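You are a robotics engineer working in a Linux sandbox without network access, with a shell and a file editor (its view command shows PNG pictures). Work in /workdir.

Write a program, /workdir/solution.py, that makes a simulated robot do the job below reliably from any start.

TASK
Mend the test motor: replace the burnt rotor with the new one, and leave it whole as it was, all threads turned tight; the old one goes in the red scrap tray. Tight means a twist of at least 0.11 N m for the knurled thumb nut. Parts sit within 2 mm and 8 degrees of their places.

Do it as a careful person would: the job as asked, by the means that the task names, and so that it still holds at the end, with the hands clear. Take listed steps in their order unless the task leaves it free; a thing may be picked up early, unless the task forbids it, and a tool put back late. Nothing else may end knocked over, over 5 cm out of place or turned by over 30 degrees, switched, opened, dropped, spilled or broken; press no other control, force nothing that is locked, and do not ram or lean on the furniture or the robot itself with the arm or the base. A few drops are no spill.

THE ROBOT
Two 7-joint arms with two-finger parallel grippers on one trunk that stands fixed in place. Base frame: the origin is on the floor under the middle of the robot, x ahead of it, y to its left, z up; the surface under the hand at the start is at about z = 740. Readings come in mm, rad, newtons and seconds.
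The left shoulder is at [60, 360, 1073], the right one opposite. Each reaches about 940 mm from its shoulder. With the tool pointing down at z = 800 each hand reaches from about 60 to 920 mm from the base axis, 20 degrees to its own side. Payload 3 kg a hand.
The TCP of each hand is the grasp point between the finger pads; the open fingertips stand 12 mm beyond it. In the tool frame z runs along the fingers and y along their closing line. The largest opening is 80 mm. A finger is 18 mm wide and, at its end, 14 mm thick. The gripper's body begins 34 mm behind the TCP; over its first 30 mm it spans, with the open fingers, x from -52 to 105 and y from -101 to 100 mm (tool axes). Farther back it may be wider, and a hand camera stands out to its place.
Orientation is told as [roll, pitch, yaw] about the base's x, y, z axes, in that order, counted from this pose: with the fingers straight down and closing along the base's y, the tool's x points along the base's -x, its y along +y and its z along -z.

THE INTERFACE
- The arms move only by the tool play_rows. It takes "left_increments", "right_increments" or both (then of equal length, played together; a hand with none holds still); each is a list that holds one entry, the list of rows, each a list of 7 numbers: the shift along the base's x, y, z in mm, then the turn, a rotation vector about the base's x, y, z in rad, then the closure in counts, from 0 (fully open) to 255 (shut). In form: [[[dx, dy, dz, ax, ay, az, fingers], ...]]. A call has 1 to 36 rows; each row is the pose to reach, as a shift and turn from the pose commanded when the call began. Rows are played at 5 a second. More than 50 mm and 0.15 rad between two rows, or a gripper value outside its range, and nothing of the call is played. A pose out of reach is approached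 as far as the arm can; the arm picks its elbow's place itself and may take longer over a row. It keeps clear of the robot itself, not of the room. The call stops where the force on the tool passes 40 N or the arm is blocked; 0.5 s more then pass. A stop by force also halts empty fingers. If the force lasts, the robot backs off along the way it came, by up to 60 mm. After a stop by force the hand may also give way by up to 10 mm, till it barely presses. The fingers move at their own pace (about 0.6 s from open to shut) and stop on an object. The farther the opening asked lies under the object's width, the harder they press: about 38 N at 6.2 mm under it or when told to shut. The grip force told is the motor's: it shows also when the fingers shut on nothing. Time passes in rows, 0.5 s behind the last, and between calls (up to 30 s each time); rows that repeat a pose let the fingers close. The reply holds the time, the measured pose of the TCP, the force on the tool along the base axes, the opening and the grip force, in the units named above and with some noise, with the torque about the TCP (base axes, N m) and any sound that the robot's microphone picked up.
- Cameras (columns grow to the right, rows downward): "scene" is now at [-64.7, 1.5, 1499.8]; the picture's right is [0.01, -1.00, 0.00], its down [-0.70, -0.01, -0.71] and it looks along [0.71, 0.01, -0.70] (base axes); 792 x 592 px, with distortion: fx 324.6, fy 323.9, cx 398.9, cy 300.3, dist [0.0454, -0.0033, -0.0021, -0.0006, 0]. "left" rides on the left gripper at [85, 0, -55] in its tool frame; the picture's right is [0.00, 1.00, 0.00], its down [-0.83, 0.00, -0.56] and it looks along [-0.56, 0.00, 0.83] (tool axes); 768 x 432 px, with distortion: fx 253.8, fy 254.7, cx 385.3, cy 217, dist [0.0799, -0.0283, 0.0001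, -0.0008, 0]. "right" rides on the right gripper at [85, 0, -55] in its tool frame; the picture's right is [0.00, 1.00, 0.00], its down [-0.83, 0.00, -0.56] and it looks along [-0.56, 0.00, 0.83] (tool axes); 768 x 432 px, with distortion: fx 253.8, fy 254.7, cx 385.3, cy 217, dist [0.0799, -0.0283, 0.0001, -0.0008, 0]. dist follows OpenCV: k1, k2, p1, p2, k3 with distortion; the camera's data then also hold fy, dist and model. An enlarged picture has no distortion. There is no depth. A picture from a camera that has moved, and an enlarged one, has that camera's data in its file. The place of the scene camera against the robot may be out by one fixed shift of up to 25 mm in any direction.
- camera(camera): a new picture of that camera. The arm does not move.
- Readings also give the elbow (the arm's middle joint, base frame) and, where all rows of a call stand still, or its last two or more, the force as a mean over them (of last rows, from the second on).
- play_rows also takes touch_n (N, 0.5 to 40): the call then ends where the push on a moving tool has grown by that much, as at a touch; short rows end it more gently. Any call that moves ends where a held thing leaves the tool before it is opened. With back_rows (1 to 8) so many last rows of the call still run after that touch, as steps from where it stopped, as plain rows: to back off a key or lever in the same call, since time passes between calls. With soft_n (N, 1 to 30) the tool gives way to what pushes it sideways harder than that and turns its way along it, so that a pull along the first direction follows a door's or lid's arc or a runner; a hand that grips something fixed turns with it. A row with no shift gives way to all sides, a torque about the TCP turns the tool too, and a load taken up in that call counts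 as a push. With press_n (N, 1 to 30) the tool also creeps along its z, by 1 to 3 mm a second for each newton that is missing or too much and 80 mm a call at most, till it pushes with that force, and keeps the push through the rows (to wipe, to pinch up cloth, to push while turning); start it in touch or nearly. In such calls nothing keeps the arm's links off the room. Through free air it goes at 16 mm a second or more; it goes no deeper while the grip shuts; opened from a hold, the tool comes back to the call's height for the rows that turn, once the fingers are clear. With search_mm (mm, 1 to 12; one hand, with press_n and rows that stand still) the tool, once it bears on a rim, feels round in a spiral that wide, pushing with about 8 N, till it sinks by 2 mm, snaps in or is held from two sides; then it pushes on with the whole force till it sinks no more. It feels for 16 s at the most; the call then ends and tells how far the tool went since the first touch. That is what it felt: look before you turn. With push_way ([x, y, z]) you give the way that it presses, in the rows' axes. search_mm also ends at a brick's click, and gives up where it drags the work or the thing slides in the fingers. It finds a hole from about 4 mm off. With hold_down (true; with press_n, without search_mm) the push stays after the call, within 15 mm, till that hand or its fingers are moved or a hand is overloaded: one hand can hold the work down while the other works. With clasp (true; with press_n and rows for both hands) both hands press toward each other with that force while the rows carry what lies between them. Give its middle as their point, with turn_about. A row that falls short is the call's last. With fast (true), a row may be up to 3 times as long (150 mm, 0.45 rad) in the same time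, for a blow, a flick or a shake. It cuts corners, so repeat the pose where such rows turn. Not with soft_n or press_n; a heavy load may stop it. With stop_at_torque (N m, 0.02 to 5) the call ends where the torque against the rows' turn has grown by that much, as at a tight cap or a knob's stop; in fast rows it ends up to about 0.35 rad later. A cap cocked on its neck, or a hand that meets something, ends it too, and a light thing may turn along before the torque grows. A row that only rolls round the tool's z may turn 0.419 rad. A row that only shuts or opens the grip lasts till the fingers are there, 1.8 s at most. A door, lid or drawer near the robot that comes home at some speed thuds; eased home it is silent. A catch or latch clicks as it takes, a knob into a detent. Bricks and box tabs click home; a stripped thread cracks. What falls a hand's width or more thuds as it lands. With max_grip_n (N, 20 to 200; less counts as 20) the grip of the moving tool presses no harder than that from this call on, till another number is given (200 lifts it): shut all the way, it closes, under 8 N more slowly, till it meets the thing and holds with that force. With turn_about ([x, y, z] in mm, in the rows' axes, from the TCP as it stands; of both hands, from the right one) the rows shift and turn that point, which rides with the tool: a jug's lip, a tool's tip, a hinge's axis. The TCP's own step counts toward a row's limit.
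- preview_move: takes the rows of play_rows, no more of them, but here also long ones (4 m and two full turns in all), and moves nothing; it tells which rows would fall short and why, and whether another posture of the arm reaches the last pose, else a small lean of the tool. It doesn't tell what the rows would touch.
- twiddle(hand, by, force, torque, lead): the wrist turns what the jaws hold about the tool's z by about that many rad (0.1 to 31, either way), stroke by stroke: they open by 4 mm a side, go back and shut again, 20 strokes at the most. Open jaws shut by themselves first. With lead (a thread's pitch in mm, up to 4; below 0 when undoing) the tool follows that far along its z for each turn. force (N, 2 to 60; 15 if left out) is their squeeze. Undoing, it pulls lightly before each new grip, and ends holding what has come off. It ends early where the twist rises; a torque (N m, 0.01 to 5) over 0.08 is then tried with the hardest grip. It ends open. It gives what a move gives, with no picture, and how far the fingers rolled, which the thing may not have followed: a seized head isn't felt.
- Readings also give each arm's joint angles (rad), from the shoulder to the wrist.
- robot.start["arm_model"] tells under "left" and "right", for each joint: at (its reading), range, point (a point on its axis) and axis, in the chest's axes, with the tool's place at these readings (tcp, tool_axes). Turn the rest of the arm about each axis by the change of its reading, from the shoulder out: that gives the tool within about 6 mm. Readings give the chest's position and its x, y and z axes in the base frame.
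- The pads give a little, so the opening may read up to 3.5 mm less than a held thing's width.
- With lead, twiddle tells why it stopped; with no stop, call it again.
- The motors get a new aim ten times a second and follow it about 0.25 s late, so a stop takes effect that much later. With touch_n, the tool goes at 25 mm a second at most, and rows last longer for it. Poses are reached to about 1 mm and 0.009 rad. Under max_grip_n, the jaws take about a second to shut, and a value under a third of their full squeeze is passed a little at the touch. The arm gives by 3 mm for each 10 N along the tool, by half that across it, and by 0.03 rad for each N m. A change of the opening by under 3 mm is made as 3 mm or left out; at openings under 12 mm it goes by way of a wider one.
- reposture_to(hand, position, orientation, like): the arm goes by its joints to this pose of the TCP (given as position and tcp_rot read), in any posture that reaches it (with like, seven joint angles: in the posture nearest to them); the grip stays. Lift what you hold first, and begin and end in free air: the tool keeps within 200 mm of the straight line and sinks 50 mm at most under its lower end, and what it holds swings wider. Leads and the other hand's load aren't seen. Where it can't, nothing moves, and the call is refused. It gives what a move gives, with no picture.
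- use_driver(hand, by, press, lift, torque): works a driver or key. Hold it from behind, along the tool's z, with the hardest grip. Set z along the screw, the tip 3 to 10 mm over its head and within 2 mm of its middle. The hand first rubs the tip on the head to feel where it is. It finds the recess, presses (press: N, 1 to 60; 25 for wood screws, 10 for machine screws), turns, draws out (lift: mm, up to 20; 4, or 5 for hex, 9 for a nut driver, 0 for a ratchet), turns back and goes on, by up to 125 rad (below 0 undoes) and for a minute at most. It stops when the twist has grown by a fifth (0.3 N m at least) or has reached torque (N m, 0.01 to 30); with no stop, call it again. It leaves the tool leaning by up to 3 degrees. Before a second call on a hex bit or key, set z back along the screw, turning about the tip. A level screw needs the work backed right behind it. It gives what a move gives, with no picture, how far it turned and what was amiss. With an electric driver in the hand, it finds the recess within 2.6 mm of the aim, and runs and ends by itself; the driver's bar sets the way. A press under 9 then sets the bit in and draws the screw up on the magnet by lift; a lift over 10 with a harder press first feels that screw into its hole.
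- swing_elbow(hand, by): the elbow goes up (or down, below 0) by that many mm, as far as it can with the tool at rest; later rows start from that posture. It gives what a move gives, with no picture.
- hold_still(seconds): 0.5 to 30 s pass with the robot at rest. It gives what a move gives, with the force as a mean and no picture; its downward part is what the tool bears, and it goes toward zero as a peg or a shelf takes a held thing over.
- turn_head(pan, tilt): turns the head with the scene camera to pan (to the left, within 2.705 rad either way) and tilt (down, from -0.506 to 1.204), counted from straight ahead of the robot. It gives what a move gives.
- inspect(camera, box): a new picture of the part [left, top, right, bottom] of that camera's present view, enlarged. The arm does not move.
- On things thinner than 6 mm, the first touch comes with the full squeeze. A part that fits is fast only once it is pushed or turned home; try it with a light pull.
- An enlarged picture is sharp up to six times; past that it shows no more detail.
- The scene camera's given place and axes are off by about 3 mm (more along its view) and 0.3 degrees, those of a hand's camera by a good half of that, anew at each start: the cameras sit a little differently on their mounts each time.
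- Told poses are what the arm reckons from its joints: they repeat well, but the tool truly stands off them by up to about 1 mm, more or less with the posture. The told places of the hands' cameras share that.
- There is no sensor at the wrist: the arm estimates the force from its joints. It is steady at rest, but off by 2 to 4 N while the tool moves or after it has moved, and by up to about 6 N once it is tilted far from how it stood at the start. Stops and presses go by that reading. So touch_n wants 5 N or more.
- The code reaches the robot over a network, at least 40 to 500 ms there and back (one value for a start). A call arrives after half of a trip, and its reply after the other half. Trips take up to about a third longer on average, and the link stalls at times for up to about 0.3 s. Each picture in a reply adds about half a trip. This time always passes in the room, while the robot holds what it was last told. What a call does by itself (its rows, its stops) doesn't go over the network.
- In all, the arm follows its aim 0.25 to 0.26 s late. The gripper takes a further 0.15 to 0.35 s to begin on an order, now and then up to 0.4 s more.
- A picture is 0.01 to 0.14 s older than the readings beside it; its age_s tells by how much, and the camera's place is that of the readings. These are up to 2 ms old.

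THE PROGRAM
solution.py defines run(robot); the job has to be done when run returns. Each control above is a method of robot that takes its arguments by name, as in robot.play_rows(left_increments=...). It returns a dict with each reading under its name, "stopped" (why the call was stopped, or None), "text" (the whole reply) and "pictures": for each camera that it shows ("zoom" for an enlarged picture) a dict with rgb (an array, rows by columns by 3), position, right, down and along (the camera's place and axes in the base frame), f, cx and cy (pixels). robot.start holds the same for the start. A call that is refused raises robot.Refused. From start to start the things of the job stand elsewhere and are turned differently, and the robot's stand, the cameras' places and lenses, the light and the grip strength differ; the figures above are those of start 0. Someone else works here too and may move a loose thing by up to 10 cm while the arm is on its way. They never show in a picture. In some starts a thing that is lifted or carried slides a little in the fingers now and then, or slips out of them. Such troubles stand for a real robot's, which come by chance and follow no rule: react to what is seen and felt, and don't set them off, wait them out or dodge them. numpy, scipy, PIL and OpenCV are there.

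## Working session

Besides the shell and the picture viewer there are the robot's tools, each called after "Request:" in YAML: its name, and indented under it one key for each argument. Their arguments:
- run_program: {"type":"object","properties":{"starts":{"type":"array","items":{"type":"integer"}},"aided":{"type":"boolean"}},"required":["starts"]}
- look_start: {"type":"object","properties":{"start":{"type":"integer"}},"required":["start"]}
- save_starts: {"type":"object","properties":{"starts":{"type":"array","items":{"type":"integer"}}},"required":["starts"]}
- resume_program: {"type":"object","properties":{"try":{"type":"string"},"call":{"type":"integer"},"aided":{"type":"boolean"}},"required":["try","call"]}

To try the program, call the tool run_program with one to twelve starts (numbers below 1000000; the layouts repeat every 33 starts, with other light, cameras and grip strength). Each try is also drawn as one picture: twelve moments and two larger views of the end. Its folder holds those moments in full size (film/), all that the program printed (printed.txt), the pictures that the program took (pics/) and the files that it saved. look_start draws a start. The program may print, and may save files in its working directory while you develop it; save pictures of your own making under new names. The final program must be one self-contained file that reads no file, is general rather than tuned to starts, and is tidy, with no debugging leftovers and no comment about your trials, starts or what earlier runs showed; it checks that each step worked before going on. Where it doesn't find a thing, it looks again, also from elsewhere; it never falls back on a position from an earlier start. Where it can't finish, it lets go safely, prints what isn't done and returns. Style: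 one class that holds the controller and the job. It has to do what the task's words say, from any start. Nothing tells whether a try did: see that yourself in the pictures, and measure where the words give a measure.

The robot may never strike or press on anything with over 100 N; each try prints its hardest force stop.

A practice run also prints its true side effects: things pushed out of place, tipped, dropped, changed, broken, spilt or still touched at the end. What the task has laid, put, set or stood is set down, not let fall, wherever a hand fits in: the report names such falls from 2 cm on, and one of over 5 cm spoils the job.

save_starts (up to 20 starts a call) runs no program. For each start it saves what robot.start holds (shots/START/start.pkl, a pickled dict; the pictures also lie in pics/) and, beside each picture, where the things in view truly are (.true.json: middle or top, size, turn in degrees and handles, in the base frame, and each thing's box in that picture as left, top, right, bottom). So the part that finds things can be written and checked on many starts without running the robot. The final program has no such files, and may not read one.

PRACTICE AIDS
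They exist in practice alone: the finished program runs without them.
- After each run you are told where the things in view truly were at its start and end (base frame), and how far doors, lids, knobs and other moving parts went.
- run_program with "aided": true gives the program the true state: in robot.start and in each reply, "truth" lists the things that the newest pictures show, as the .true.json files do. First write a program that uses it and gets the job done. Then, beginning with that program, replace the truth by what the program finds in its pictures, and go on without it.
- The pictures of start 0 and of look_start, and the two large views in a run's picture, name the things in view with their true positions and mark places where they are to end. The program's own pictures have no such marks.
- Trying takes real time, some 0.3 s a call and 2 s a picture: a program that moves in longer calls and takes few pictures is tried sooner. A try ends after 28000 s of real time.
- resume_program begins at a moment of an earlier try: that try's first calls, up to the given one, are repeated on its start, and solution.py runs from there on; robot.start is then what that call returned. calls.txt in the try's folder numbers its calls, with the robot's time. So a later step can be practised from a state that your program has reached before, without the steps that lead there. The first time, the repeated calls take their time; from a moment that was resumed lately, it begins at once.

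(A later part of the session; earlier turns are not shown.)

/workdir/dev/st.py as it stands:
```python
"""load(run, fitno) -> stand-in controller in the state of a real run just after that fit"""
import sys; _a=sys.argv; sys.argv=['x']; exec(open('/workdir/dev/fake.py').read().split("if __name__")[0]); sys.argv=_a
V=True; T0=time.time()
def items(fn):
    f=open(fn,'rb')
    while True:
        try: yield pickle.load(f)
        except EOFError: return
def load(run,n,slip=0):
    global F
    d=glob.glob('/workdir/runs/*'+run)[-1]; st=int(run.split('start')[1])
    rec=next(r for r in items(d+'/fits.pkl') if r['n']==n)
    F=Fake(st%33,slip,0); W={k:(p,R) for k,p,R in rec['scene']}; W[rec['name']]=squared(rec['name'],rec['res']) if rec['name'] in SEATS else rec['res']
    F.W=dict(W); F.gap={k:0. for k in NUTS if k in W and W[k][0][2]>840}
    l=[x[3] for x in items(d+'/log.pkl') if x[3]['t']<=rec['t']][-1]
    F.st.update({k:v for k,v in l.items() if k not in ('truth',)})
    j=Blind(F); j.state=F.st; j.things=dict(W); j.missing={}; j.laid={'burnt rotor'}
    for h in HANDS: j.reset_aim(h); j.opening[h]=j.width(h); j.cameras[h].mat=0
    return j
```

```bash
cd /workdir/dev; sed -n 271,530p src/e_handle.py; cat dbg.py; cat mk.sh; cat lg.sh
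```

```text
    def put_aside(self, hand):
        """Sets the held part down on a free place, as upright as the grip allows."""
        load = self.held[hand]
        for spots in self.stages(load.name, [([hand], np.max)], self.aim[hand][0]):
            if self.puts(hand, leaned(load.name, spots)):
                return self.set_down(hand, spots)
        raise RuntimeError("there is no place to set the %s down" % load.name)

    # ---- Fitting parts

    def take_to_fit(self, name):
        return self.take(name, [self.seat(name)], [grip for grip in GRIPS[kind(name)] if grip.cost < 1])

    def line_up(self, hand, tool):
        """Looks at the held part and the motor on the way down; returns the tool's pose with the part seated."""
        load = self.held[hand]
        for lift in LIFTS[kind(load.name)]:
            self.move(hand, raised(tool, lift), 12.0)
            middle = compose(self.aim[hand], inverse(load.pose))[0]
            top = np.append(self.seat(load.name)[0][:2], TABLE + 85)
            view = self.picture(hand, (middle + top) / 2, abs(middle - top)[2] + 2 * SHAPES[load.name].radius + 20)
            if not self.see_load(hand, view):
                raise RuntimeError("the %s has shifted in the fingers" % load.name)
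            self.see_motor(view)
            p, R = self.seat(load.name)
            axes = tool[1] @ load.pose[1].T
            if kind(load.name) == "nut":
                askew = np.hypot(*load.pose[0][:2]) > 2.5 or abs(axes[2, 2]) < 0.992
                tool = compose((p, axes), load.pose)
            else:
                tool = compose((p, R if load.name == "bridge" else turn(swing(axes[:, 2], UP)) @ axes), load.pose)
                askew = self.rate(hand, stacked([tool]), load.width + 8)[0][0] < 0
            if askew:
                raise RuntimeError("the %s sits askew in the fingers" % load.name)
        self.move(hand, raised(tool, lift), 12.0)
        return tool

    def press(self, hand, tool, force):
        """Presses the held part down; if it stays well over the pose, feels round for the way in."""
        self.rows(hand, [self.row(hand)] * 10, press_n=force, push_way=[0, 0, -1])
        if self.pose(hand)[0][2] > tool[0][2] + 3:
            self.rows(hand, [self.row(hand)] * 3, press_n=force, push_way=[0, 0, -1], search_mm=3)

    def install(self, name):
        """Puts the rotor or the bridge in its seat."""
        if self.height(name) > 1.5:
            hand = self.take_to_fit(name)
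            load = self.held[hand]
            tool = self.line_up(hand, self.bring(hand, [self.seat(name)], LIFTS[kind(name)][0]).tool)
            if self.feel(hand, raised(tool, 3)) > 3 or name == "bridge":
                self.press(hand, raised(tool, 1), 8)
            self.things[name] = self.seat(name)
            self.release(hand, load.width + 12)
            self.look(hand, name)
        if self.height(name) > 1.5:
            raise RuntimeError("the %s has not gone home" % name)

    def clear_away(self, name):
        """Gets a part off the motor and its base, and out of the tray."""
        if np.linalg.norm((self.things[name][0] - self.things["base"][0])[:2]) < 70 or self.in_tray(name):
            spots = next(self.stages(name, [(HANDS, np.max)], self.things[name][0]))
            self.put_aside(self.take(name, leaned(name, spots), GRIPS[kind(name)]))

    def in_tray(self, name):
        return (np.abs(compose(inverse(self.things["tray"]), self.things[name])[0]) < (60, 75, 35)).all()

    def tray_poses(self, name):
        return [compose(self.things["tray"], (level(yaw) * 6 + UP * (3 + foot(SHAPES[name], LYING)), turn(UP * yaw) @ LYING))
                for yaw in np.arange(12) * np.pi / 6]

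    def scrap(self, name):
        """Lays a rotor in the tray. One that has only fallen in is laid anew, if it can be gripped; one that has
        fallen to the far side is handed over by way of the motor."""
        goals, grips = leaned(name, self.tray_poses(name)), GRIPS[kind(name)]
        if self.in_tray(name) and (name in self.laid or self.plan(name, goals, grips).mark <= 2):
            return
        if (not any(self.picks(hand, name, grip) for hand in self.able(name, goals, grips[:1]) for grip in grips)
                and len(self.able(name, [self.seat(name)], grips[:1])) == len(HANDS)):
            self.install(name)
        hand = self.take(name, goals, grips)
        self.bring(hand, goals, 70)
        old = self.things["tray"]
        pose, quality = fit([self.picture(hand)], self.scene("tray"), SHAPES["tray"], old, (5, 5, 0.5, 0.003, 0.003, 0.1), 8)
        if quality < 0.25:
            self.lose("tray", old)
        self.things["tray"] = pose
        self.set_down(hand, self.tray_poses(name))
        if not self.in_tray(name):
            raise RuntimeError("the %s is not in the tray" % name)

    # ---- The nuts

    def wound_wrist(self, hand, way):
        """The wrist's angle at the start of a stroke; way 1 tightens and -1 undoes."""
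        arm = self.arms[hand]
        return arm["middle"] - way * STROKE / 2 * np.sign(arm["axis"][6] @ arm["tool"][:, 2])

    def wound(self, hand, name, way):
        """The tool's pose at the start of a stroke."""
        p = raised(self.seat(name), TURNING)[0]
        q = self.postures(hand, p[None], DOWN[None])[0][0]
        return p, upright((self.wound_wrist(hand, way) - q[6]) * self.miss(hand, q, p, DOWN)[1][6, 5])

    def straddle(self, name, way):
        """Sets a hand's open fingers round a nut that is on its stud, and returns the hand."""
        hand = self.plan(name, [self.things[name]], GRIPS["nut"][:1]).hand
        if not hand:
            raise RuntimeError("no hand reaches the %s" % name)
        self.take_turn(hand)
        self.opening[hand] = 27
        self.travel(hand, raised(self.wound(hand, name, way), 45))
        self.look(hand, name)
        tool = raised(self.wound(hand, name, way), max(way * LEAD, 0))
        self.move(hand, raised(tool, 15))
        if self.feel(hand, tool) > 3:
            self.release(hand, 27)
            self.lose(name, self.things[name], "could not be gripped")
        return hand

    @staticmethod
    def screw_rows(angle, axis, pivot=np.zeros(3)):
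        """The shifts and turns that follow the thread by an angle about a point so far from the TCP."""
        spins = np.outer(np.linspace(0, angle, int(abs(angle) / 0.405) + 2), axis)
        return pivot - turn(spins) @ pivot + spins * LEAD / STROKE, spins

    def twist(self, hand, name, angle, pivot=np.zeros(3), **options):
        """Shuts the fingers on a nut and turns it."""
        self.opening[hand] = 0
        rows = [self.row(hand, *row) for row in zip(*self.screw_rows(angle, self.aim[hand][1][:, 2], pivot))]
        if self.rows(hand, rows + rows[-1:] * 3, **options) or abs(self.width(hand) - GRIPS["nut"][0].width) > 4.5:
            self.release(hand, 27)
            raise RuntimeError("the %s could not be turned" % name)
        self.turned[name] = np.clip(self.turned[name] + angle, 0, TURNS + 4)

    def stroke(self, hand, name, angle):
        """Turns a nut, lets go and turns back a little higher; returns the twist with which the nut held against it."""
        self.twist(hand, name, angle)
        loaded = self.state[hand + "_wrist_torque"][2]
        self.opening[hand] = 27
        self.rows(hand, [self.row(hand)] * 3)
        twist = loaded - self.state[hand + "_wrist_torque"][2]
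        shifts, spins = self.screw_rows(-angle, self.aim[hand][1][:, 2])
        rows = [self.row(hand, shift + UP * 3, spin) for shift, spin in zip(shifts, spins)]
        if self.rows(hand, rows + [self.row(hand, shifts[-1], spins[-1])]):
            self.release(hand, 27)
            raise RuntimeError("the fingers have caught on something by the %s" % name)
        return twist

    def tighten(self, hand, name):
        """Turns a nut down by long strokes, then by short ones until the fingers slip on it.
        The twist is read with some scatter: returns whether it was tight three times at the thread's end."""
        tight = 0
        for number in range(45):
            angle = np.clip(TURNS - 2.5 - self.turned[name], 1.2 - 0.13 * (number % 4), STROKE)
            tight += self.stroke(hand, name, angle) > TIGHT and self.turned[name] > TURNS - 0.5
            if tight >= 3 and self.turned[name] > TURNS + 3.5:
                return True
        return False

    def unscrew(self, name):
        if self.height(name) == np.inf:
            self.turned[name] = 0.0
            return self.clear_away(name)
        hand = self.straddle(name, -1)
        for _ in range(int(min(self.turned[name], TURNS) / STROKE)):
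            self.stroke(hand, name, -STROKE)
        self.move(hand, raised(self.aim[hand], 1.5))
        stopped = self.call("twiddle", hand=hand, by=-31, lead=-PITCH, force=30)
        self.reset_aim(hand)
        if "come off" not in (stopped or ""):
            self.release(hand, 27)
            raise RuntimeError("the %s has not come off" % name)
        self.opening[hand] = self.turned[name] = 0.0
        self.take_on(hand, name, GRIPS["nut"][0])
        self.move(hand, raised(self.aim[hand], 15), 10.0)
        self.put_aside(hand)

    def start_thread(self, name):
        """Sets a nut on its stud and gives it the first turn under a light push."""
        hand = self.take_to_fit(name)
        load = self.held[hand]
        tool = raised(self.wound(hand, name, 1), load.pose[0][2] - TURNING)
        self.travel(hand, raised(tool, LIFTS["nut"][0]))
        tool = self.line_up(hand, tool)
        self.press(hand, raised(tool, THREAD), 5)
        self.held[hand], self.things[name], self.turned[name] = None, raised(self.seat(name), THREAD - LEAD), 0.0
        self.twist(hand, name, STROKE, tool[1] @ inverse(load.pose)[0] * [1, 1, 0], press_n=5)
        self.move(hand, raised(self.aim[hand], 1.5))
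        self.release(hand, 27)

    def screw_on(self, name):
        if self.height(name) > THREAD + 3:
            self.start_thread(name)
        hand = self.straddle(name, 1)
        tight = self.tighten(hand, name)
        self.things[name] = self.seat(name)
        self.release(hand, 27)
        self.look(hand, name)
        if self.height(name) > 3:
            self.unscrew(name)
        if self.height(name) > 3 or not tight:
            raise RuntimeError("the %s is not tight on the bridge" % name)

    # ---- The job

    def tidy_up(self):
        """Gets ready for a step: everything is found and the hands are empty."""
        for hand in HANDS:
            if not self.held[hand] and self.opening[hand] < 20:
                self.jaws(hand, max(self.width(hand) + 12, 30))
        self.find_missing()
        for hand in HANDS:
            if self.held[hand]:
                self.put_aside(hand)

    def attempt(self, action, *arguments):
        try:
            action(*arguments)
            return True
        except (RuntimeError, self.robot.Refused) as fault:
            print("Trouble:", fault)
            return False

    def withdraw(self, hand):
        if self.held[hand]:
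            self.attempt(self.put_aside, hand)
        self.travel(hand, REST_POSE[hand])

    def mend(self):
        steps = [("take off", self.unscrew, nut) for nut in NUTS]
        steps += [("take off", self.clear_away, "bridge"), ("scrap", self.scrap, "burnt rotor"),
                  ("put in", self.install, "new rotor"), ("put on", self.install, "bridge")]
        steps += [("tighten", self.screw_on, nut) for nut in NUTS]
        for hand in HANDS:
            self.attempt(self.rise, hand)
        faults = 0
        while steps and faults < 8:
            if self.attempt(self.tidy_up) and self.attempt(*steps[0][1:]):
                steps, faults = steps[1:], 0
            else:
                faults += 1
        for hand in sorted(HANDS, key=lambda hand: hand != self.working):
            self.attempt(self.withdraw, hand)
        if steps:
            print("Not done:", ", ".join("%s the %s" % (deed, name) for deed, _, name in steps))
        else:
            print("The motor is mended.")


def run(robot):
    MotorRepair(robot).mend()


# ======== DEBUG WRAPPER (not part of the final program) ========
import pickle, time, inspect as _insp
np.set_printoptions(precision=2, suppress=True, linewidth=200)
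_LOG = open('log.txt', 'w', buffering=1)
_S = SimpleNamespace(t=0.0, truth={}, nfit=0, ncall=0, npic=0, rgb=None)
def log(*a): print(*a, file=_LOG)
class _Rob:
    def __init__(s, robot): s.r = robot; s.start = robot.start; s.Refused = robot.Refused
    def __getattr__(s, control):
        def f(**k):
            try: l = getattr(s.r, control)(**k)
            except s.r.Refused as e: log('  REFUSED', control, e); raise
            _S.ncall += 1
            if control in ('camera', 'inspect'):
                _S.npic += 1; _S.truth = [t for t in l.get('truth', []) if 'centre' in t]
                _S.rgb = list(l['pictures'].values())[0]['rgb']
                return l
            _S.t = l['t']
            with open('log.pkl', 'ab') as g: pickle.dump((_S.ncall, control, k, {a: b for a, b in l.items() if a != 'pictures'}), g)
            h = k.get('hand') or ('left' if 'left_increments' in k else 'right')
            ex = [x[:170] for x in l['text'].split('\n') if not x.startswith(('left_', 'right_', 't:', 'chest', 'head', 'stops so far')) and 'joints allow' not in x]
            who = [fr.function for fr in _insp.stack(0)[2:8] if fr.function not in ('rows', 'play', 'move', 'attempt', 'mend', 'run', 'f', '<module>')][:2]
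            n = len(k[h + '_increments'][0]) if h + '_increments' in k else control
            log('  #%d %.1f %s %s %s' % (_S.ncall, l['t'], '<'.join(who), h[0], n), l[h + '_position'], l[h + '_tcp_rot'], 'F', l[h + '_wrist_force'], 'w', l[h + '_gripper_width'], l[h + '_gripper_force'], 'q2', l[h + '_joint angles'][2], 'q6', l[h + '_joint angles'][6], ex or '')
            return l
        return f
_fit = fit
_TN = {'whole': 'motor frame', 'motor': 'motor frame', 'tray': 'red scrap tray', 'holder': 'rotor holder', 'bridge': 'bearing bridge', 'left nut': 'knurled thumb nut', 'right nut': 'knurled thumb nut'}
_TC = {'rotor': 6.1, 'bridge': -14.5, 'nut': 0, 'motor': 58, 'whole': 58, 'tray': 20, 'holder': 8}
def fit(views, scene, shape, pose, spread, reach=4.0, axes=EYE):
    res, q = _fit(views, scene, shape, pose, spread, reach, axes)
    name = next((n for n in SHAPES if SHAPES[n] is shape), 'motor' if shape.radius > 60 else 'pads')
    if name == 'pads': return res, q
    _S.nfit += 1
    c = res[0] + res[1][:, 2] * _TC.get(kind(name), 0)
    T = [t for t in _S.truth if t['name'] == _TN.get(name, name)]
    T = min(T, key=lambda t: np.linalg.norm(t['centre'] - c)) if T else None
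    log('  fit%d %s %s q %.2f' % (_S.nfit, _insp.stack(0)[1].function, name, q), 'at', res[0].round(1), 'z', res[1][:, 2], 'moved', (res[0] - pose[0]).round(1), rotvec(res[1] @ pose[1].T).round(3),
        *(('ERR', (c - T['centre']).round(1), 'tilt', T.get('tilt')) if T else ()))
    def lite(sc): return [(next((n for n in SHAPES if SHAPES[n] is s), s), p, R) for s, p, R in sc]
    vs = [{**{k: v for k, v in vars(w).items() if k not in ('rgb', 'shares')}} for w in views]
    with open('fits.pkl', 'ab') as g:
        pickle.dump(dict(n=_S.nfit, name=name, who=_insp.stack(0)[1].function, views=vs, scene=lite(scene), shape=lite([(shape, 0, 0)])[0][0], pose=pose, spread=spread, reach=reach, axes=axes, res=res, q=q, truth=T, t=_S.t), g)
    return res, q
class Dbg(MotorRepair):
    def picture(self, hand, point=None, size=0.0):
        v = super().picture(hand, point, size)
        v.file = 'v%03d.png' % _S.npic; v.mat = self.cameras[hand].mat; v.hand = hand
        cv2.imwrite(v.file, _S.rgb[:, :, ::-1]); log('  #%d pic %s' % (_S.ncall, v.file))
        return v
    def attempt(self, action, *a):
        if action.__name__ not in ('tidy_up', 'rise'): log('== %.1f' % _S.t, action.__name__, *a, 'cpu %.0f' % time.process_time())
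        try:
            action(*a); return True
        except (RuntimeError, self.robot.Refused) as fault:
            print('Trouble at %.0f:' % _S.t, fault); log('!! TROUBLE', fault); return False
    def stroke(self, hand, name, angle):
        t = super().stroke(hand, name, angle); log('  twist %.2f after %.1f sum %.1f' % (t, angle, self.turned[name])); return t
    def calibrate(self, hand):
        super().calibrate(hand); c = self.cameras[hand]; log('  mount', hand, c.mount[0] - c.told[0])
    def pick(self, hand, name, grip):
        log(' pick', hand, name, 'cost %.1f' % grip.cost, grip.pose[0], grip.pose[1][:, 2]); return super().pick(hand, name, grip)
def run(robot):
    try: Dbg(_Rob(robot)).mend()
    finally: print('sim t', _S.t, 'calls', _S.ncall, 'pics', _S.npic, 'cpu %.0f' % time.process_time())
#!/bin/bash
cd /workdir/dev; cat src/*.py dbg.py "$@" > /workdir/solution.py
#!/bin/bash
# lg.sh RUN from to : log lines between sim times, strokes left out
d=$(ls -d /workdir/runs/*$1 | tail -1)
awk -v a=${2:-0} -v b=${3:-9999} '/^  #[0-9]+ [0-9]/{t=$2} /^==/{t=$2} t>=a&&t<=b' $d/log.txt | grep -v ' pic v' | grep -v "${4:-stroke<}" | sed -e 's/right hand out of reach, approached as far as the arm can/OOR/;s/left hand out of reach, approached as far as the arm can/OOR/;s/ q2 / /;s/ q6 / /;s/, /,/g;s/  */ /g' | cut -c1-${W:-190}
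```

```bash
cd /workdir/dev; cp -r src bak/src_033b; cat merr.py; cat rep.py; ls /workdir/runs | tail -30
```

```text
import sys,glob,pickle,numpy as np
exec(open('/workdir/dev/st.py').read())
np.set_printoptions(precision=1,suppress=True)
for run in _a[1:]:
  for d in sorted(glob.glob('/workdir/runs/'+run)):
    print(d[-11:],[l.strip() for l in open(d+'/log.txt') if 'mount' in l])
    for r in items(d+'/fits.pkl'):
        if r['who'] in('see_motor','see_load') and r['truth'] and r['q']>.3:
            v=r['views'][0]; c=r['res'][0]+r['res'][1][:,2]*{'rotor':6.1,'bridge':-14.5,'nut':0,'motor':58}[kind(r['name'])]
            print('  ',r['n'],v['hand'][0],r['name'][:9].ljust(9),'q%.2f'%r['q'],'yaw %4.0f'%np.degrees(lean_and_yaw(v['tool'][1])[1]),'z %.0f'%v['tool'][0][2],'ERR',c-r['truth']['centre'],'tilt',r['truth']['tilt'],'myyaw %.1f'%np.degrees(np.arctan2(r['res'][1][1,0],r['res'][1][0,0])) if r['name'] in('motor','bridge') else '',r['truth']['yaw']-90 if r['name'] in('motor','bridge') else '')
"""replay of logged fits.  rep.py RUNDIR n n n  -> /tmp/a.png"""
import sys; sys.path.insert(0,'/workdir/dev')
from off import *
def fits(d):
    out=[]
    with open(d+'/fits.pkl','rb') as f:
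        while True:
            try: out.append(pickle.load(f))
            except EOFError: return out
def views_of(d,F):
    vs=[]
    for w in F['views']:
        v=SimpleNamespace(**w); vs.append(dress(v,cv2.imread(d+'/'+v.file)[:,:,::-1].copy(),v.mat))
    return vs
def sh(s): return SHAPES[s] if isinstance(s,str) else s
def scene_of(F): return [(sh(s),p,R) for s,p,R in F['scene']]
def show(d,F,res=None,k=0):
    v=views_of(d,F)[k]; im=draw(v,[(sh(F['shape']),*(res or F['res']))]+v.own[:1]*0)
    cv2.putText(im,'%d %s %s %.2f'%(F['n'],F['who'],F['name'],F['q']),(5,15),0,.5,(0,255,255),1); return im
def rundir(a):
    import os
    return a if os.path.isdir(a) else sorted(glob.glob('/workdir/runs/*'+a))[-1]
if __name__=='__main__':
    d=rundir(sys.argv[1]); Fs={F['n']:F for F in fits(d)}
    ims=[show(d,Fs[int(a.split(':')[0])],k=int((a+':0').split(':')[1])) for a in sys.argv[2:]]
    ims=[im[:, max(0,(im.shape[1]-768)//2):][:, :768] for im in ims]
    sheet(ims,2 if len(ims)>1 else 1)
028_start46
028_start55
028_start57
029_start22
030_start22
031_start100
031_start101
031_start102
031_start103
031_start104
031_start105
031_start106
031_start107
031_start108
031_start109
031_start110
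031_start111
032_start109
033_start112
033_start113
033_start114
033_start115
033_start116
033_start117
033_start118
033_start119
033_start120
033_start121
033_start122
033_start123
```

```bash
cd /workdir/dev; d=$(ls -d /workdir/runs/*033_start116); ls $d | grep -v '^v[0-9]' ; W=170 ./lg.sh 033_start116 0 9999 | grep -v 'spot ' | grep -n '==\|TROUBLE\|press\|search' | head -40
```

```text
calls.txt
film
film.png
fits.pkl
log.pkl
log.txt
pics
printed.txt
solution.py
9:== 19.8 unscrew left nut cpu 8
40:== 124.5 unscrew right nut cpu 9
73:== 235.5 clear_away bridge cpu 10
89:== 259.1 scrap burnt rotor cpu 11
109:== 287.8 install new rotor cpu 13
119:!! TROUBLE the new rotor could not be gripped
123:== 321.4 install new rotor cpu 23
159: #161 387.6 press<install r 10 [720.5,-125.3,855.3] [0.003,-0.789,1.571] F [-0.8,-2.4,1.5] w 12.8 49.9 0.339 -2.019 
160: #162 406.2 press<install r 3 [720.3,-121.8,834.5] [-0.003,-0.787,1.569] F [-0.3,-2.7,7.6] w 13.0 49.8 0.368 -2.033 ['the right tool went since the first touch: [-1.0,3.2
165:== 409.4 install bridge cpu 26
183: #180 434.9 press<install r 10 [721.3,-116.8,855.1] [-0.004,0.007,1.581] F [-0.5,-0.4,7.2] w 23.8 49.7 -0.108 -1.276 
184: #181 438.6 press<install r 3 [720.6,-118.5,841.9] [-0.003,0.033,1.58] F [-0.6,-1.4,0.8] w 23.8 49.7 -0.117 -1.257 ['the right tool went since the first touch: [-0.6,-1.5
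189:== 441.6 screw_on left nut cpu 27
205: #197 465.0 press<start_thread r 10 [721.9,-86.2,861.3] [0.002,-0.003,-2.499] F [-0.7,-1.6,5.0] w 16.7 50.2 0.3 -3.245 
247:== 596.0 screw_on right nut cpu 29
264: #263 618.7 press<start_thread r 10 [721.4,-153.2,861.2] [-0.002,0.0,-2.597] F [-2.0,-1.0,4.7] w 16.7 49.9 0.286 -3.243 
312:== 765.5 withdraw right cpu 30
316:== 775.6 withdraw left cpu 30
```

```bash
cd /workdir/dev; W=230 ./lg.sh 033_start116 235 442 | grep -v 'spot '; cat st.py; cat off.py | head -60
```

```text
 #84 235.5 release<set_down r 4 [810.6,-299.9,803.8] [0.0,-0.011,-2.883] F [0.8,-1.1,0.0] w 29.7 0.0 0.171 -3.236 
 fit56 look right nut q 0.65 at [ 810.6 -300.2 746.8] z [-0. -0. 1.] moved [ 0.6 -0.2 0.2] [ 0. -0. -0.03] ERR [ 0.6 -0.2 0.8] tilt 0
== 235.5 clear_away bridge cpu 10
 pick right bridge cost 0.0 [0. 0. 0.] [ 0. 0. -1.]
 #86 241.1 travel<approach r 19 [720.9,-120.0,892.2] [-0.002,-0.002,1.567] F [0.0,-0.7,0.4] w 35.6 0.0 -0.084 -1.255 
 fit57 see_motor motor q 0.73 at [ 720.8 -119.6 739.7] z [-0. 0. 1.] moved [-0.3 0.6 -0.3] [-0. -0. 0.] ERR [ 0.8 0.4 -0.3] tilt 0
 fit58 look bridge q 0.88 at [ 720.8 -119.7 841.7] z [ 0. -0.01 1. ] moved [ 0. -0.1 -0.1] [0.01 0. 0. ] ERR [0.8 0.4 0.2] tilt 0
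 #88 242.7 pick<pick r 1 [721.1,-119.7,872.1] [-0.004,-0.002,1.578] F [0.5,-1.1,0.9] w 35.6 0.1 -0.077 -1.265 
 #89 244.9 feel<pick r 7 [720.8,-119.9,841.1] [-0.004,-0.002,1.578] F [-0.8,-0.6,1.9] w 35.6 0.1 -0.07 -1.265 
 #90 246.3 jaws<shut r 1 [720.8,-119.8,841.3] [-0.004,-0.002,1.578] F [-0.8,-0.7,2.0] w 23.8 49.5 -0.07 -1.265 
 #91 248.1 pick<pick r 5 [720.5,-119.9,886.1] [-0.002,-0.002,1.576] F [0.1,-0.8,-0.8] w 23.8 50.0 -0.068 -1.26 
 #92 252.6 travel<approach r 17 [810.6,-390.5,802.5] [-0.003,-0.002,1.571] F [-0.6,-0.9,0.3] w 23.8 50.2 -0.122 -1.674 
 fit59 see_load bridge q 0.72 at [ 810.4 -390.3 802.3] z [-0. -0. 1.] moved [-0.1 0.3 0.3] [ 0. 0. -0.] ERR [ 0.4 0.7 -0.2] tilt 0
 #94 254.5 set_down<put_aside r 2 [810.1,-390.4,783.2] [-0.001,-0.002,1.571] F [-0.2,-1.0,0.5] w 23.8 50.8 -0.117 -1.674 
 #95 256.3 feel<set_down r 5 [810.2,-390.0,771.5] [-0.003,-0.002,1.571] F [-0.7,-1.0,2.7] w 23.8 49.9 -0.113 -1.672 
 #96 257.5 jaws<release r 1 [810.2,-390.2,770.3] [-0.002,0.007,1.571] F [-0.4,-1.1,0.4] w 35.6 0.1 -0.119 -1.667 
 #97 259.1 release<set_down r 4 [810.0,-390.4,820.2] [-0.002,0.007,1.571] F [0.3,-1.0,0.0] w 35.6 0.1 -0.12 -1.662 
 fit60 look bridge q 0.75 at [ 810.3 -390.4 771.8] z [-0. -0.01 1. ] moved [ 0.3 -0.4 -0.2] [ 0.01 -0. -0. ] ERR [0.3 0.8 0.3] tilt 0
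== 259.1 scrap burnt rotor cpu 11
 pick right burnt rotor cost 0.0 [ 2. 0. 44.] [-0.71 0. -0.71]
 #99 263.3 travel<approach r 10 [720.8,-157.6,871.4] [0.007,-0.784,1.574] F [-0.1,-1.7,2.2] w 25.7 0.0 0.382 -2.005 
 fit61 see_motor motor q 0.56 at [ 720.9 -119.8 740.1] z [ 0. -0. 1.] moved [ 0.1 -0.2 0.1] [0. 0. 0.] ERR [0.9 0.2 0.1] tilt 0
 fit62 look burnt rotor q 0.81 at [ 721. -119.8 792.7] z [ 0. -0. 1.] moved [ 0.1 -0. 0.3] [0.01 0. 0. ] ERR [1. 0.2 0.8] tilt 0
 #101 265.1 pick<pick r 1 [721.0,-143.5,857.5] [0.007,-0.784,1.565] F [0.3,-0.5,1.4] w 25.7 0.1 0.389 -2.002 
 #102 267.3 feel<pick r 7 [720.8,-121.5,836.5] [-0.003,-0.784,1.574] F [-0.9,-0.6,1.3] w 25.7 0.0 0.4 -2.011 
 #103 268.7 jaws<shut r 1 [720.8,-121.5,836.4] [-0.002,-0.784,1.574] F [-1.1,-0.7,1.5] w 13.0 49.7 0.4 -2.009 
 #104 271.9 pick<pick r 12 [720.7,-121.9,951.6] [-0.004,-0.782,1.574] F [0.5,-1.3,-0.1] w 13.0 50.1 0.379 -1.881 
 #105 273.1 travel<approach r swing_elbow [720.6,-121.9,951.3] [-0.003,-0.784,1.574] F [0.5,-1.6,-0.1] w 13.0 49.7 0.379 -1.883 ['OOR: row 1']
 #106 278.2 travel<approach r 21 [737.3,77.1,857.8] [0.239,0.258,-0.853] F [-0.6,-2.5,0.5] w 13.0 49.9 -0.175 1.11 
 #107 279.2 travel<approach r 1 [737.1,76.9,857.8] [0.232,0.264,-0.864] F [-1.1,-2.6,0.6] w 13.0 50.4 -0.176 1.122 
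 fit63 scrap tray q 0.66 at [721. 105.2 740. ] z [0. 0. 1.] moved [-0.7 0.5 -0. ] [-0. 0. 0.] ERR [1. 0.2 0. ] tilt 0
 #109 281.5 travel<approach r 4 [736.7,77.2,817.8] [0.232,0.264,-0.864] F [-0.5,-1.1,0.0] w 13.0 49.8 -0.159 1.105 
 fit64 see_load burnt rotor q 0.73 at [718.5 110.2 796.1] z [ 0.44 -0.76 0.48] moved [-0.3 -0.1 1. ] [0. 0. 0.] ERR [0.2 0.6 1. ] tilt 61
 #111 283.2 set_down<scrap r 2 [736.5,77.2,798.6] [0.241,0.256,-0.86] F [-0.8,-1.6,-0.1] w 13.0 49.7 -0.152 1.094 
 #112 285.0 feel<set_down r 5 [737.0,77.1,787.2] [0.243,0.26,-0.863] F [-0.2,-2.0,2.9] w 13.0 50.0 -0.145 1.091 
 #113 286.2 jaws<release r 1 [736.8,77.5,786.1] [0.243,0.26,-0.863] F [-1.0,-1.3,1.4] w 25.9 0.0 -0.145 1.091 
 #114 287.8 release<set_down r 4 [735.5,59.9,832.2] [0.243,0.26,-0.863] F [0.4,-0.6,0.6] w 25.9 0.1 -0.152 1.07 
 fit65 look burnt rotor q 0.53 at [715.9 108.8 757.8] z [ 0.51 -0.86 -0.01] moved [-2.1 -1.5 0.7] [0.01 0. 0.01] ERR [ 1. 0.6 -0.3] tilt 90
== 287.8 install new rotor cpu 13
 pick right new rotor cost 7.1 [ 0. 0. -42.] [-0.97 0.14 0.2 ]
 #116 298.1 travel<approach r 21 [766.8,-8.4,849.8] [-0.114,0.054,1.454] F [-1.3,-1.7,1.4] w 25.9 0.0 -0.045 -0.927 
 #117 299.9 travel<approach r 5 [771.9,-19.8,807.3] [-0.108,0.171,1.846] F [0.2,-0.9,1.8] w 25.9 0.0 -0.023 -1.253 
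 fit66 look new rotor q 0.68 at [813.1 -52.8 754.3] z [ 0.78 -0.62 -0.01] moved [0.2 0.5 0.2] [-0. 0.01 0. ] ERR [0.9 0.4 0.3] tilt 90
 #119 301.4 pick<pick r 1 [775.0,-22.2,787.6] [-0.107,0.164,1.855] F [-0.3,-0.4,1.6] w 25.9 0.0 -0.017 -1.269 
 #120 303.6 feel<pick r 7 [780.4,-27.1,757.5] [-0.107,0.166,1.855] F [-0.4,0.1,1.2] w 25.9 0.1 -0.019 -1.272 
 #121 305.0 jaws<shut r 1 [780.4,-27.2,757.5] [-0.107,0.166,1.855] F [-0.3,-0.3,0.5] w 0.0 38.3 -0.019 -1.272 
 #122 306.4 jaws<release r 1 [780.4,-27.1,757.5] [-0.107,0.166,1.855] F [-0.3,-0.3,0.6] w 27.0 0.0 -0.019 -1.272 
 #123 308.0 release<pick r 4 [772.6,-20.5,805.8] [-0.107,0.166,1.855] F [0.6,-2.2,-1.3] w 27.0 0.0 -0.058 -1.281 
!! TROUBLE the new rotor could not be gripped
 #124 310.4 travel<lookout r 8 [749.8,-16.4,939.8] [0.003,0.354,2.622] F [0.9,-0.4,-1.2] w 27.0 0.0 0.007 -1.876 
 #126 314.1 travel<lookout r 12 [812.7,-126.0,939.9] [-0.002,-0.349,1.571] F [-0.8,-0.4,2.2] w 27.0 0.1 0.155 -1.447 
 #128 321.4 travel<lookout r 18 [792.1,-142.2,854.0] [0.002,-0.003,-0.524] F [-0.8,-1.5,0.6] w 27.0 0.1 -0.351 0.667 
== 321.4 install new rotor cpu 23
 pick right new rotor cost 4.3 [ 0. 0. 50.] [-1. 0. -0.]
 #130 327.6 travel<approach r swing_elbow [792.3,-142.6,854.0] [0.0,-0.004,-0.522] F [-0.4,-1.2,0.4] w 27.0 0.0 -0.131 0.757 ['OOR: row 1']
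 #131 332.9 travel<approach r 21 [820.1,-171.8,853.9] [-0.082,-0.063,1.869] F [-0.9,-0.6,0.6] w 16.9 0.0 0.311 -1.545 
 #132 335.1 travel<approach r 7 [827.3,-179.2,807.1] [-0.133,-0.002,2.45] F [1.0,-1.1,1.0] w 16.9 0.0 0.393 -2.108 
 fit104 look new rotor q 0.62 at [ 791.3 -142.1 754.4] z [ 0.77 -0.64 -0. ] moved [-1.2 0.5 0.2] [ 0. 0. -0.01] ERR [0. 1. 0.4] tilt 90
 #134 336.6 pick<pick r 1 [827.1,-177.9,786.3] [-0.133,-0.002,2.45] F [0.3,-0.5,1.1] w 16.9 0.1 0.386 -2.108 
 #135 338.6 feel<pick r 6 [829.2,-173.8,756.7] [-0.131,-0.002,2.45] F [0.7,-1.3,1.9] w 16.9 0.1 0.375 -2.114 
 #136 340.0 jaws<shut r 1 [829.3,-174.1,756.8] [-0.131,-0.002,2.45] F [0.6,-1.7,1.7] w 4.0 49.5 0.374 -2.114 
 #137 341.6 pick<pick r 4 [829.9,-174.3,786.4] [-0.128,-0.005,2.449] F [-0.1,-1.0,-0.1] w 4.0 49.6 0.384 -2.11 
 #138 343.0 travel<approach r swing_elbow [829.9,-174.0,786.6] [-0.128,-0.003,2.449] F [0.1,-1.4,0.0] w 4.0 49.6 0.248 -2.171 ['OOR: row 1']
 #139 348.1 travel<approach r 20 [685.2,-462.9,786.0] [0.002,-0.004,2.091] F [0.8,-1.4,-0.4] w 4.0 50.1 0.089 -2.192 
 fit105 see_load new rotor q 0.66 at [ 660.2 -420.1 783.8] z [ 0.5 -0.87 0.02] moved [-0. 0. 0.3] [-0.02 -0.01 0. ] ERR [ 0.3 -0.3 -0.1] tilt 91
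 #141 349.7 set_down<take r 2 [685.3,-463.0,767.7] [0.002,-0.017,2.091] F [-0.5,-1.0,0.0] w 4.0 50.2 0.096 -2.201 
 #142 351.5 feel<set_down r 5 [685.7,-463.4,755.5] [0.002,-0.023,2.093] F [-1.6,-1.1,5.0] w 4.0 50.0 0.098 -2.203 
 #143 352.9 jaws<release r 1 [684.2,-463.5,754.4] [0.002,-0.021,2.093] F [-0.1,-1.6,2.2] w 16.9 0.1 0.098 -2.203 
 #144 354.5 release<set_down r 4 [685.5,-464.3,804.0] [0.0,-0.019,2.093] F [0.6,-0.6,-0.2] w 16.9 0.0 0.113 -2.206 
 fit106 look new rotor q 0.65 at [ 661. -418.9 754.6] z [ 0.5 -0.86 -0.01] moved [1. 1.1 0.5] [0.01 0.01 0.01] ERR [0.1 0.9 0.5] tilt 90
 pick right new rotor cost 0.0 [ 2. 0. 44.] [-0.71 0. -0.71]
 #146 360.5 travel<approach r 21 [694.9,-484.6,797.4] [0.436,0.48,-0.29] F [0.0,-0.2,0.8] w 25.9 0.0 -0.119 -0.15 
 #147 362.5 travel<approach r 6 [696.7,-490.3,794.3] [0.185,0.785,-0.909] F [0.0,-1.7,1.5] w 25.9 0.1 -0.141 0.387 
 fit107 look new rotor q 0.60 at [ 661.8 -418.8 754.5] z [ 0.5 -0.86 -0.02] moved [ 0.8 0. -0. ] [ 0.01 0. -0. ] ERR [0.9 0.9 0.4] tilt 90
 #149 364.0 pick<pick r 1 [691.0,-477.7,780.8] [0.185,0.798,-0.914] F [0.0,-1.8,1.6] w 25.9 0.1 -0.173 0.368 
 #150 366.2 feel<pick r 7 [683.6,-456.8,759.2] [0.185,0.798,-0.914] F [0.1,-2.0,1.3] w 25.9 0.1 -0.161 0.351 
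 #151 367.6 jaws<shut r 1 [683.6,-457.1,759.4] [0.185,0.798,-0.914] F [0.0,-2.2,1.6] w 12.8 50.5 -0.161 0.351 
 #152 369.2 pick<pick r 4 [682.6,-457.5,788.9] [0.183,0.796,-0.915] F [0.0,-0.3,0.0] w 12.8 49.7 -0.166 0.363 
 #153 374.3 travel<approach r 21 [709.5,-225.7,951.0] [0.628,-0.466,0.658] F [0.6,-2.4,0.6] w 12.8 50.0 0.155 -1.208 
 #154 376.5 travel<approach r 7 [720.7,-126.1,950.9] [-0.002,-0.787,1.573] F [-0.4,-1.0,0.2] w 12.8 50.3 0.323 -1.906 
 #155 377.5 line_up<install r 1 [720.8,-125.6,951.9] [0.0,-0.786,1.573] F [-0.5,-1.0,0.1] w 12.8 49.9 0.323 -1.902 
 fit108 see_load new rotor q 0.80 at [ 721. -119.7 907.9] z [-0. 0.01 1. ] moved [ 0. -0.4 0. ] [-0.01 -0. -0. ] ERR [ 0. 0.4 -0. ] tilt 1
 fit109 see_motor motor q 0.73 at [ 720.7 -119.8 739.9] z [-0. 0. 1.] moved [-0.2 -0. -0.1] [-0. -0. 0.] ERR [ 0.7 0.2 -0.1] tilt 0
 #157 379.8 line_up<install r 5 [720.4,-125.1,898.4] [0.0,-0.786,1.573] F [-0.6,-1.8,0.3] w 12.8 50.5 0.332 -1.969 
 fit110 see_load new rotor q 0.78 at [ 720.8 -119.8 854.3] z [-0. 0.01 1. ] moved [-0. -0.4 0. ] [-0. -0. 0.] ERR [ 0.8 -0.7 0.4] tilt 1
 fit111 see_motor motor q 0.59 at [ 721.1 -119.7 739.7] z [ 0. -0. 1.] moved [ 0.4 0.1 -0.3] [0. 0. 0.] ERR [ 1.1 0.3 -0.3] tilt 0
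 #159 381.4 line_up<install r 1 [720.3,-124.9,898.0] [-0.002,-0.794,1.572] F [-0.7,-1.7,0.2] w 12.8 50.6 0.335 -1.977 
 #160 384.8 feel<install r 20 [722.1,-125.7,869.3] [-0.011,-0.798,1.58] F [-0.3,-1.7,2.2] w 12.8 49.6 0.342 -2.019 ["stopped in row 13 (right hand): the force on the tool changed by as much as was asked; the commanded pose now lie
 #161 387.6 press<install r 10 [720.5,-125.3,855.3] [0.003,-0.789,1.571] F [-0.8,-2.4,1.5] w 12.8 49.9 0.339 -2.019 
 #162 406.2 press<install r 3 [720.3,-121.8,834.5] [-0.003,-0.787,1.569] F [-0.3,-2.7,7.6] w 13.0 49.8 0.368 -2.033 ['the right tool went since the first touch: [-1.0,3.2,-2.0]']
 #163 407.8 jaws<release r 1 [720.4,-121.7,834.6] [0.0,-0.787,1.567] F [0.0,-0.9,1.0] w 25.9 0.1 0.368 -2.03 
 #164 409.4 release<install r 4 [719.6,-156.9,865.5] [-0.002,-0.787,1.576] F [-0.7,-0.3,-0.9] w 25.9 0.1 0.36 -2.033 
 fit112 see_motor motor q 0.52 at [ 720.7 -119.5 740.6] z [-0. 0. 1.] moved [-0.4 0.2 0.6] [-0. -0. 0.] ERR [0.7 0.5 0.6] tilt 0
 fit113 look new rotor q 0.65 at [ 720.6 -119.5 793.4] z [-0. 0. 1.] moved [-0.1 0. 0.6] [-0. -0. 0.] ERR [ 0.6 -1.5 1.5] tilt 2
== 409.4 install bridge cpu 26
 pick right bridge cost 0.0 [0. 0. 0.] [ 0. 0. -1.]
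 #166 411.1 travel<approach r swing_elbow [719.6,-156.6,865.5] [0.0,-0.787,1.576] F [-0.7,-0.4,-0.9] w 25.9 0.0 0.36 -2.033 ['OOR: row 1']
 #167 414.3 travel<approach r 10 [809.6,-390.4,822.0] [0.007,-0.005,1.564] F [0.3,-0.9,-0.1] w 36.0 0.2 -0.117 -1.663 
 fit114 look bridge q 0.78 at [ 810.3 -390.4 771.9] z [-0. -0.01 1. ] moved [0.1 0. 0. ] [ 0.01 -0. -0. ] ERR [0.4 0.7 0.4] tilt 0
 #169 416.0 pick<pick r 1 [810.8,-390.8,801.9] [-0.001,-0.005,1.573] F [-0.2,-1.5,0.2] w 36.0 0.2 -0.143 -1.689 
 #170 418.2 feel<pick r 7 [810.7,-389.9,772.0] [-0.002,0.003,1.572] F [0.4,0.0,1.6] w 36.0 0.0 -0.14 -1.681 
 #171 419.6 jaws<shut r 1 [810.5,-389.9,771.3] [-0.002,0.003,1.572] F [0.8,-0.2,1.4] w 23.8 50.4 -0.14 -1.681 
 #172 421.3 pick<pick r 4 [810.3,-389.8,801.8] [-0.002,0.003,1.572] F [0.1,-0.3,-0.7] w 23.8 50.6 -0.14 -1.679 
 #173 425.5 travel<approach r 17 [720.9,-119.1,887.1] [-0.002,0.003,1.572] F [-0.2,-2.0,0.4] w 23.8 50.2 -0.091 -1.26 
 #174 426.5 line_up<install r 1 [721.0,-119.3,887.2] [-0.002,0.003,1.572] F [-0.1,-2.0,0.3] w 23.8 50.3 -0.091 -1.26 
 fit115 see_load bridge q 0.84 at [ 721.2 -119.8 887.8] z [-0. -0.01 1. ] moved [-0.1 0.1 0.8] [ 0.01 0. -0. ] ERR [0.2 0.3 0.3] tilt 0
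 fit116 see_motor motor q 0.73 at [ 720.5 -118. 740.1] z [0. 0. 1.] moved [-0.2 1.5 0.1] [-0. 0. 0.] ERR [0.5 2. 0.1] tilt 0
 #176 428.5 line_up<install r 3 [720.6,-117.8,861.3] [0.0,0.014,1.581] F [-0.1,-0.4,-0.4] w 23.8 50.0 -0.087 -1.258 
 fit117 see_load bridge q 0.77 at [ 720.2 -118.2 862. ] z [0. 0. 1.] moved [-0. -0. -0.] [ 0. -0. -0.] ERR [0.2 0.8 0.5] tilt 1
 fit118 see_motor motor q 0.65 at [ 720.3 -117.5 740. ] z [0. 0. 1.] moved [-0.1 0.6 0. ] [-0. 0. 0.] ERR [0.3 2.5 0. ] tilt 0
 #178 430.1 line_up<install r 1 [720.5,-117.8,861.2] [0.0,0.014,1.581] F [-0.3,-0.4,-0.6] w 23.8 49.8 -0.087 -1.258 
 #179 432.1 feel<install r 6 [721.1,-116.4,855.4] [0.0,0.012,1.581] F [-0.3,-0.9,1.0] w 23.8 49.7 -0.112 -1.271 ["stopped in row 6 (right hand): the force on the tool changed by as much as was asked; the commanded pose now lies on
 #180 434.9 press<install r 10 [721.3,-116.8,855.1] [-0.004,0.007,1.581] F [-0.5,-0.4,7.2] w 23.8 49.7 -0.108 -1.276 
 #181 438.6 press<install r 3 [720.6,-118.5,841.9] [-0.003,0.033,1.58] F [-0.6,-1.4,0.8] w 23.8 49.7 -0.117 -1.257 ['the right tool went since the first touch: [-0.6,-1.5,-13.1]','stopped in row 3 (right hand): it sank and bears a
 #182 440.0 jaws<release r 1 [720.5,-118.4,841.9] [-0.003,0.033,1.58] F [-0.7,-1.2,0.5] w 35.6 0.1 -0.117 -1.257 
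 #183 441.6 release<install r 4 [720.2,-117.4,891.3] [-0.003,0.033,1.58] F [-0.1,-0.7,0.1] w 35.6 0.1 -0.117 -1.25 
 fit119 see_motor motor q 0.58 at [ 720.7 -117.5 740.1] z [ 0. -0. 1.] moved [ 0.4 -0. 0.1] [0. 0. 0.] ERR [0.7 2.5 0.1] tilt 0
 fit120 look bridge q 0.83 at [ 720.7 -117.9 840.5] z [ 0. -0.01 1. ] moved [-0. -0.4 -1.6] [0.01 0. 0. ] ERR [ 0.7 2.2 -1. ] tilt 0
== 441.6 screw_on left nut cpu 27
 pick right left nut cost 0.0 [0. 0. 8.5] [ 0. 0. -1.]
"""load(run, fitno) -> stand-in controller in the state of a real run just after that fit"""
import sys; _a=sys.argv; sys.argv=['x']; exec(open('/workdir/dev/fake.py').read().split("if __name__")[0]); sys.argv=_a
V=True; T0=time.time()
def items(fn):
    f=open(fn,'rb')
    while True:
        try: yield pickle.load(f)
        except EOFError: return
def load(run,n,slip=0):
    global F
    d=glob.glob('/workdir/runs/*'+run)[-1]; st=int(run.split('start')[1])
    rec=next(r for r in items(d+'/fits.pkl') if r['n']==n)
    F=Fake(st%33,slip,0); W={k:(p,R) for k,p,R in rec['scene']}; W[rec['name']]=squared(rec['name'],rec['res']) if rec['name'] in SEATS else rec['res']
    F.W=dict(W); F.gap={k:0. for k in NUTS if k in W and W[k][0][2]>840}
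    l=[x[3] for x in items(d+'/log.pkl') if x[3]['t']<=rec['t']][-1]
    F.st.update({k:v for k,v in l.items() if k not in ('truth',)})
    j=Blind(F); j.state=F.st; j.things=dict(W); j.missing={}; j.laid={'burnt rotor'}
    for h in HANDS: j.reset_aim(h); j.opening[h]=j.width(h); j.cameras[h].mat=0
    return j
"""offline helpers"""
import sys,glob,numpy as np,cv2,pickle,time
sys.path.insert(0,'/workdir/dev'); import viz
src=''.join(open(f).read() for f in sorted(glob.glob('/workdir/dev/src/*.py')))
open('/tmp/all.py','w').write(src); exec(compile(src,'/tmp/all.py','exec'))
np.set_printoptions(precision=2,suppress=True,linewidth=200)
STARTS=[0,2,5,9,10,13,14,20,21,25,29,31]
def dress(v,rgb,mat=None):
    v.raw=rgb; v.rgb=cv2.GaussianBlur(rgb.astype(np.float32),(0,0),0.8); v.mat=mat_tones(v) if mat is None else mat; v.shares=colour_shares(v.rgb,v.mat); return v
def draw(view,scene,up=1,col=(0,255,0),im=None):
    if im is None: im=cv2.resize(view.raw[:,:,::-1],None,fx=up,fy=up,interpolation=cv2.INTER_CUBIC)
    for sh,p,R in scene:
        if sh.radius>1000: continue
        P,_=outline(view,sh,p,R,np.linalg.norm(p-view.place)/view.focal[0]*3/up)
        px,d=project(view,P); ok=(d>5)&(px>0).all(1)&(px<view.size).all(1); P,px,d=P[ok],px[ok],d[ok]
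        if not len(P): continue
        dd,_,_=cast(view.place,(P-view.place)/d[:,None],scene)
        for u,v in ((px[dd>d-.3]+.5)*up-.5).round().astype(int):
            if v<im.shape[0] and u<im.shape[1]: im[v,u]=col
    return im
def sheet(ims,cols,out='/tmp/a.png'):
    h=max(i.shape[0] for i in ims); w=max(i.shape[1] for i in ims); S=np.zeros((h*-(-len(ims)//cols),w*cols,3),np.uint8)
    for k,i in enumerate(ims): S[k//cols*h:k//cols*h+i.shape[0],k%cols*w:k%cols*w+i.shape[1]]=i
    cv2.imwrite(out,S)
def pose_of(last,h): return np.array(last[h+'_position']),Rotation.from_euler('xyz',last[h+'_tcp_rot']).as_matrix()@DOWN
```

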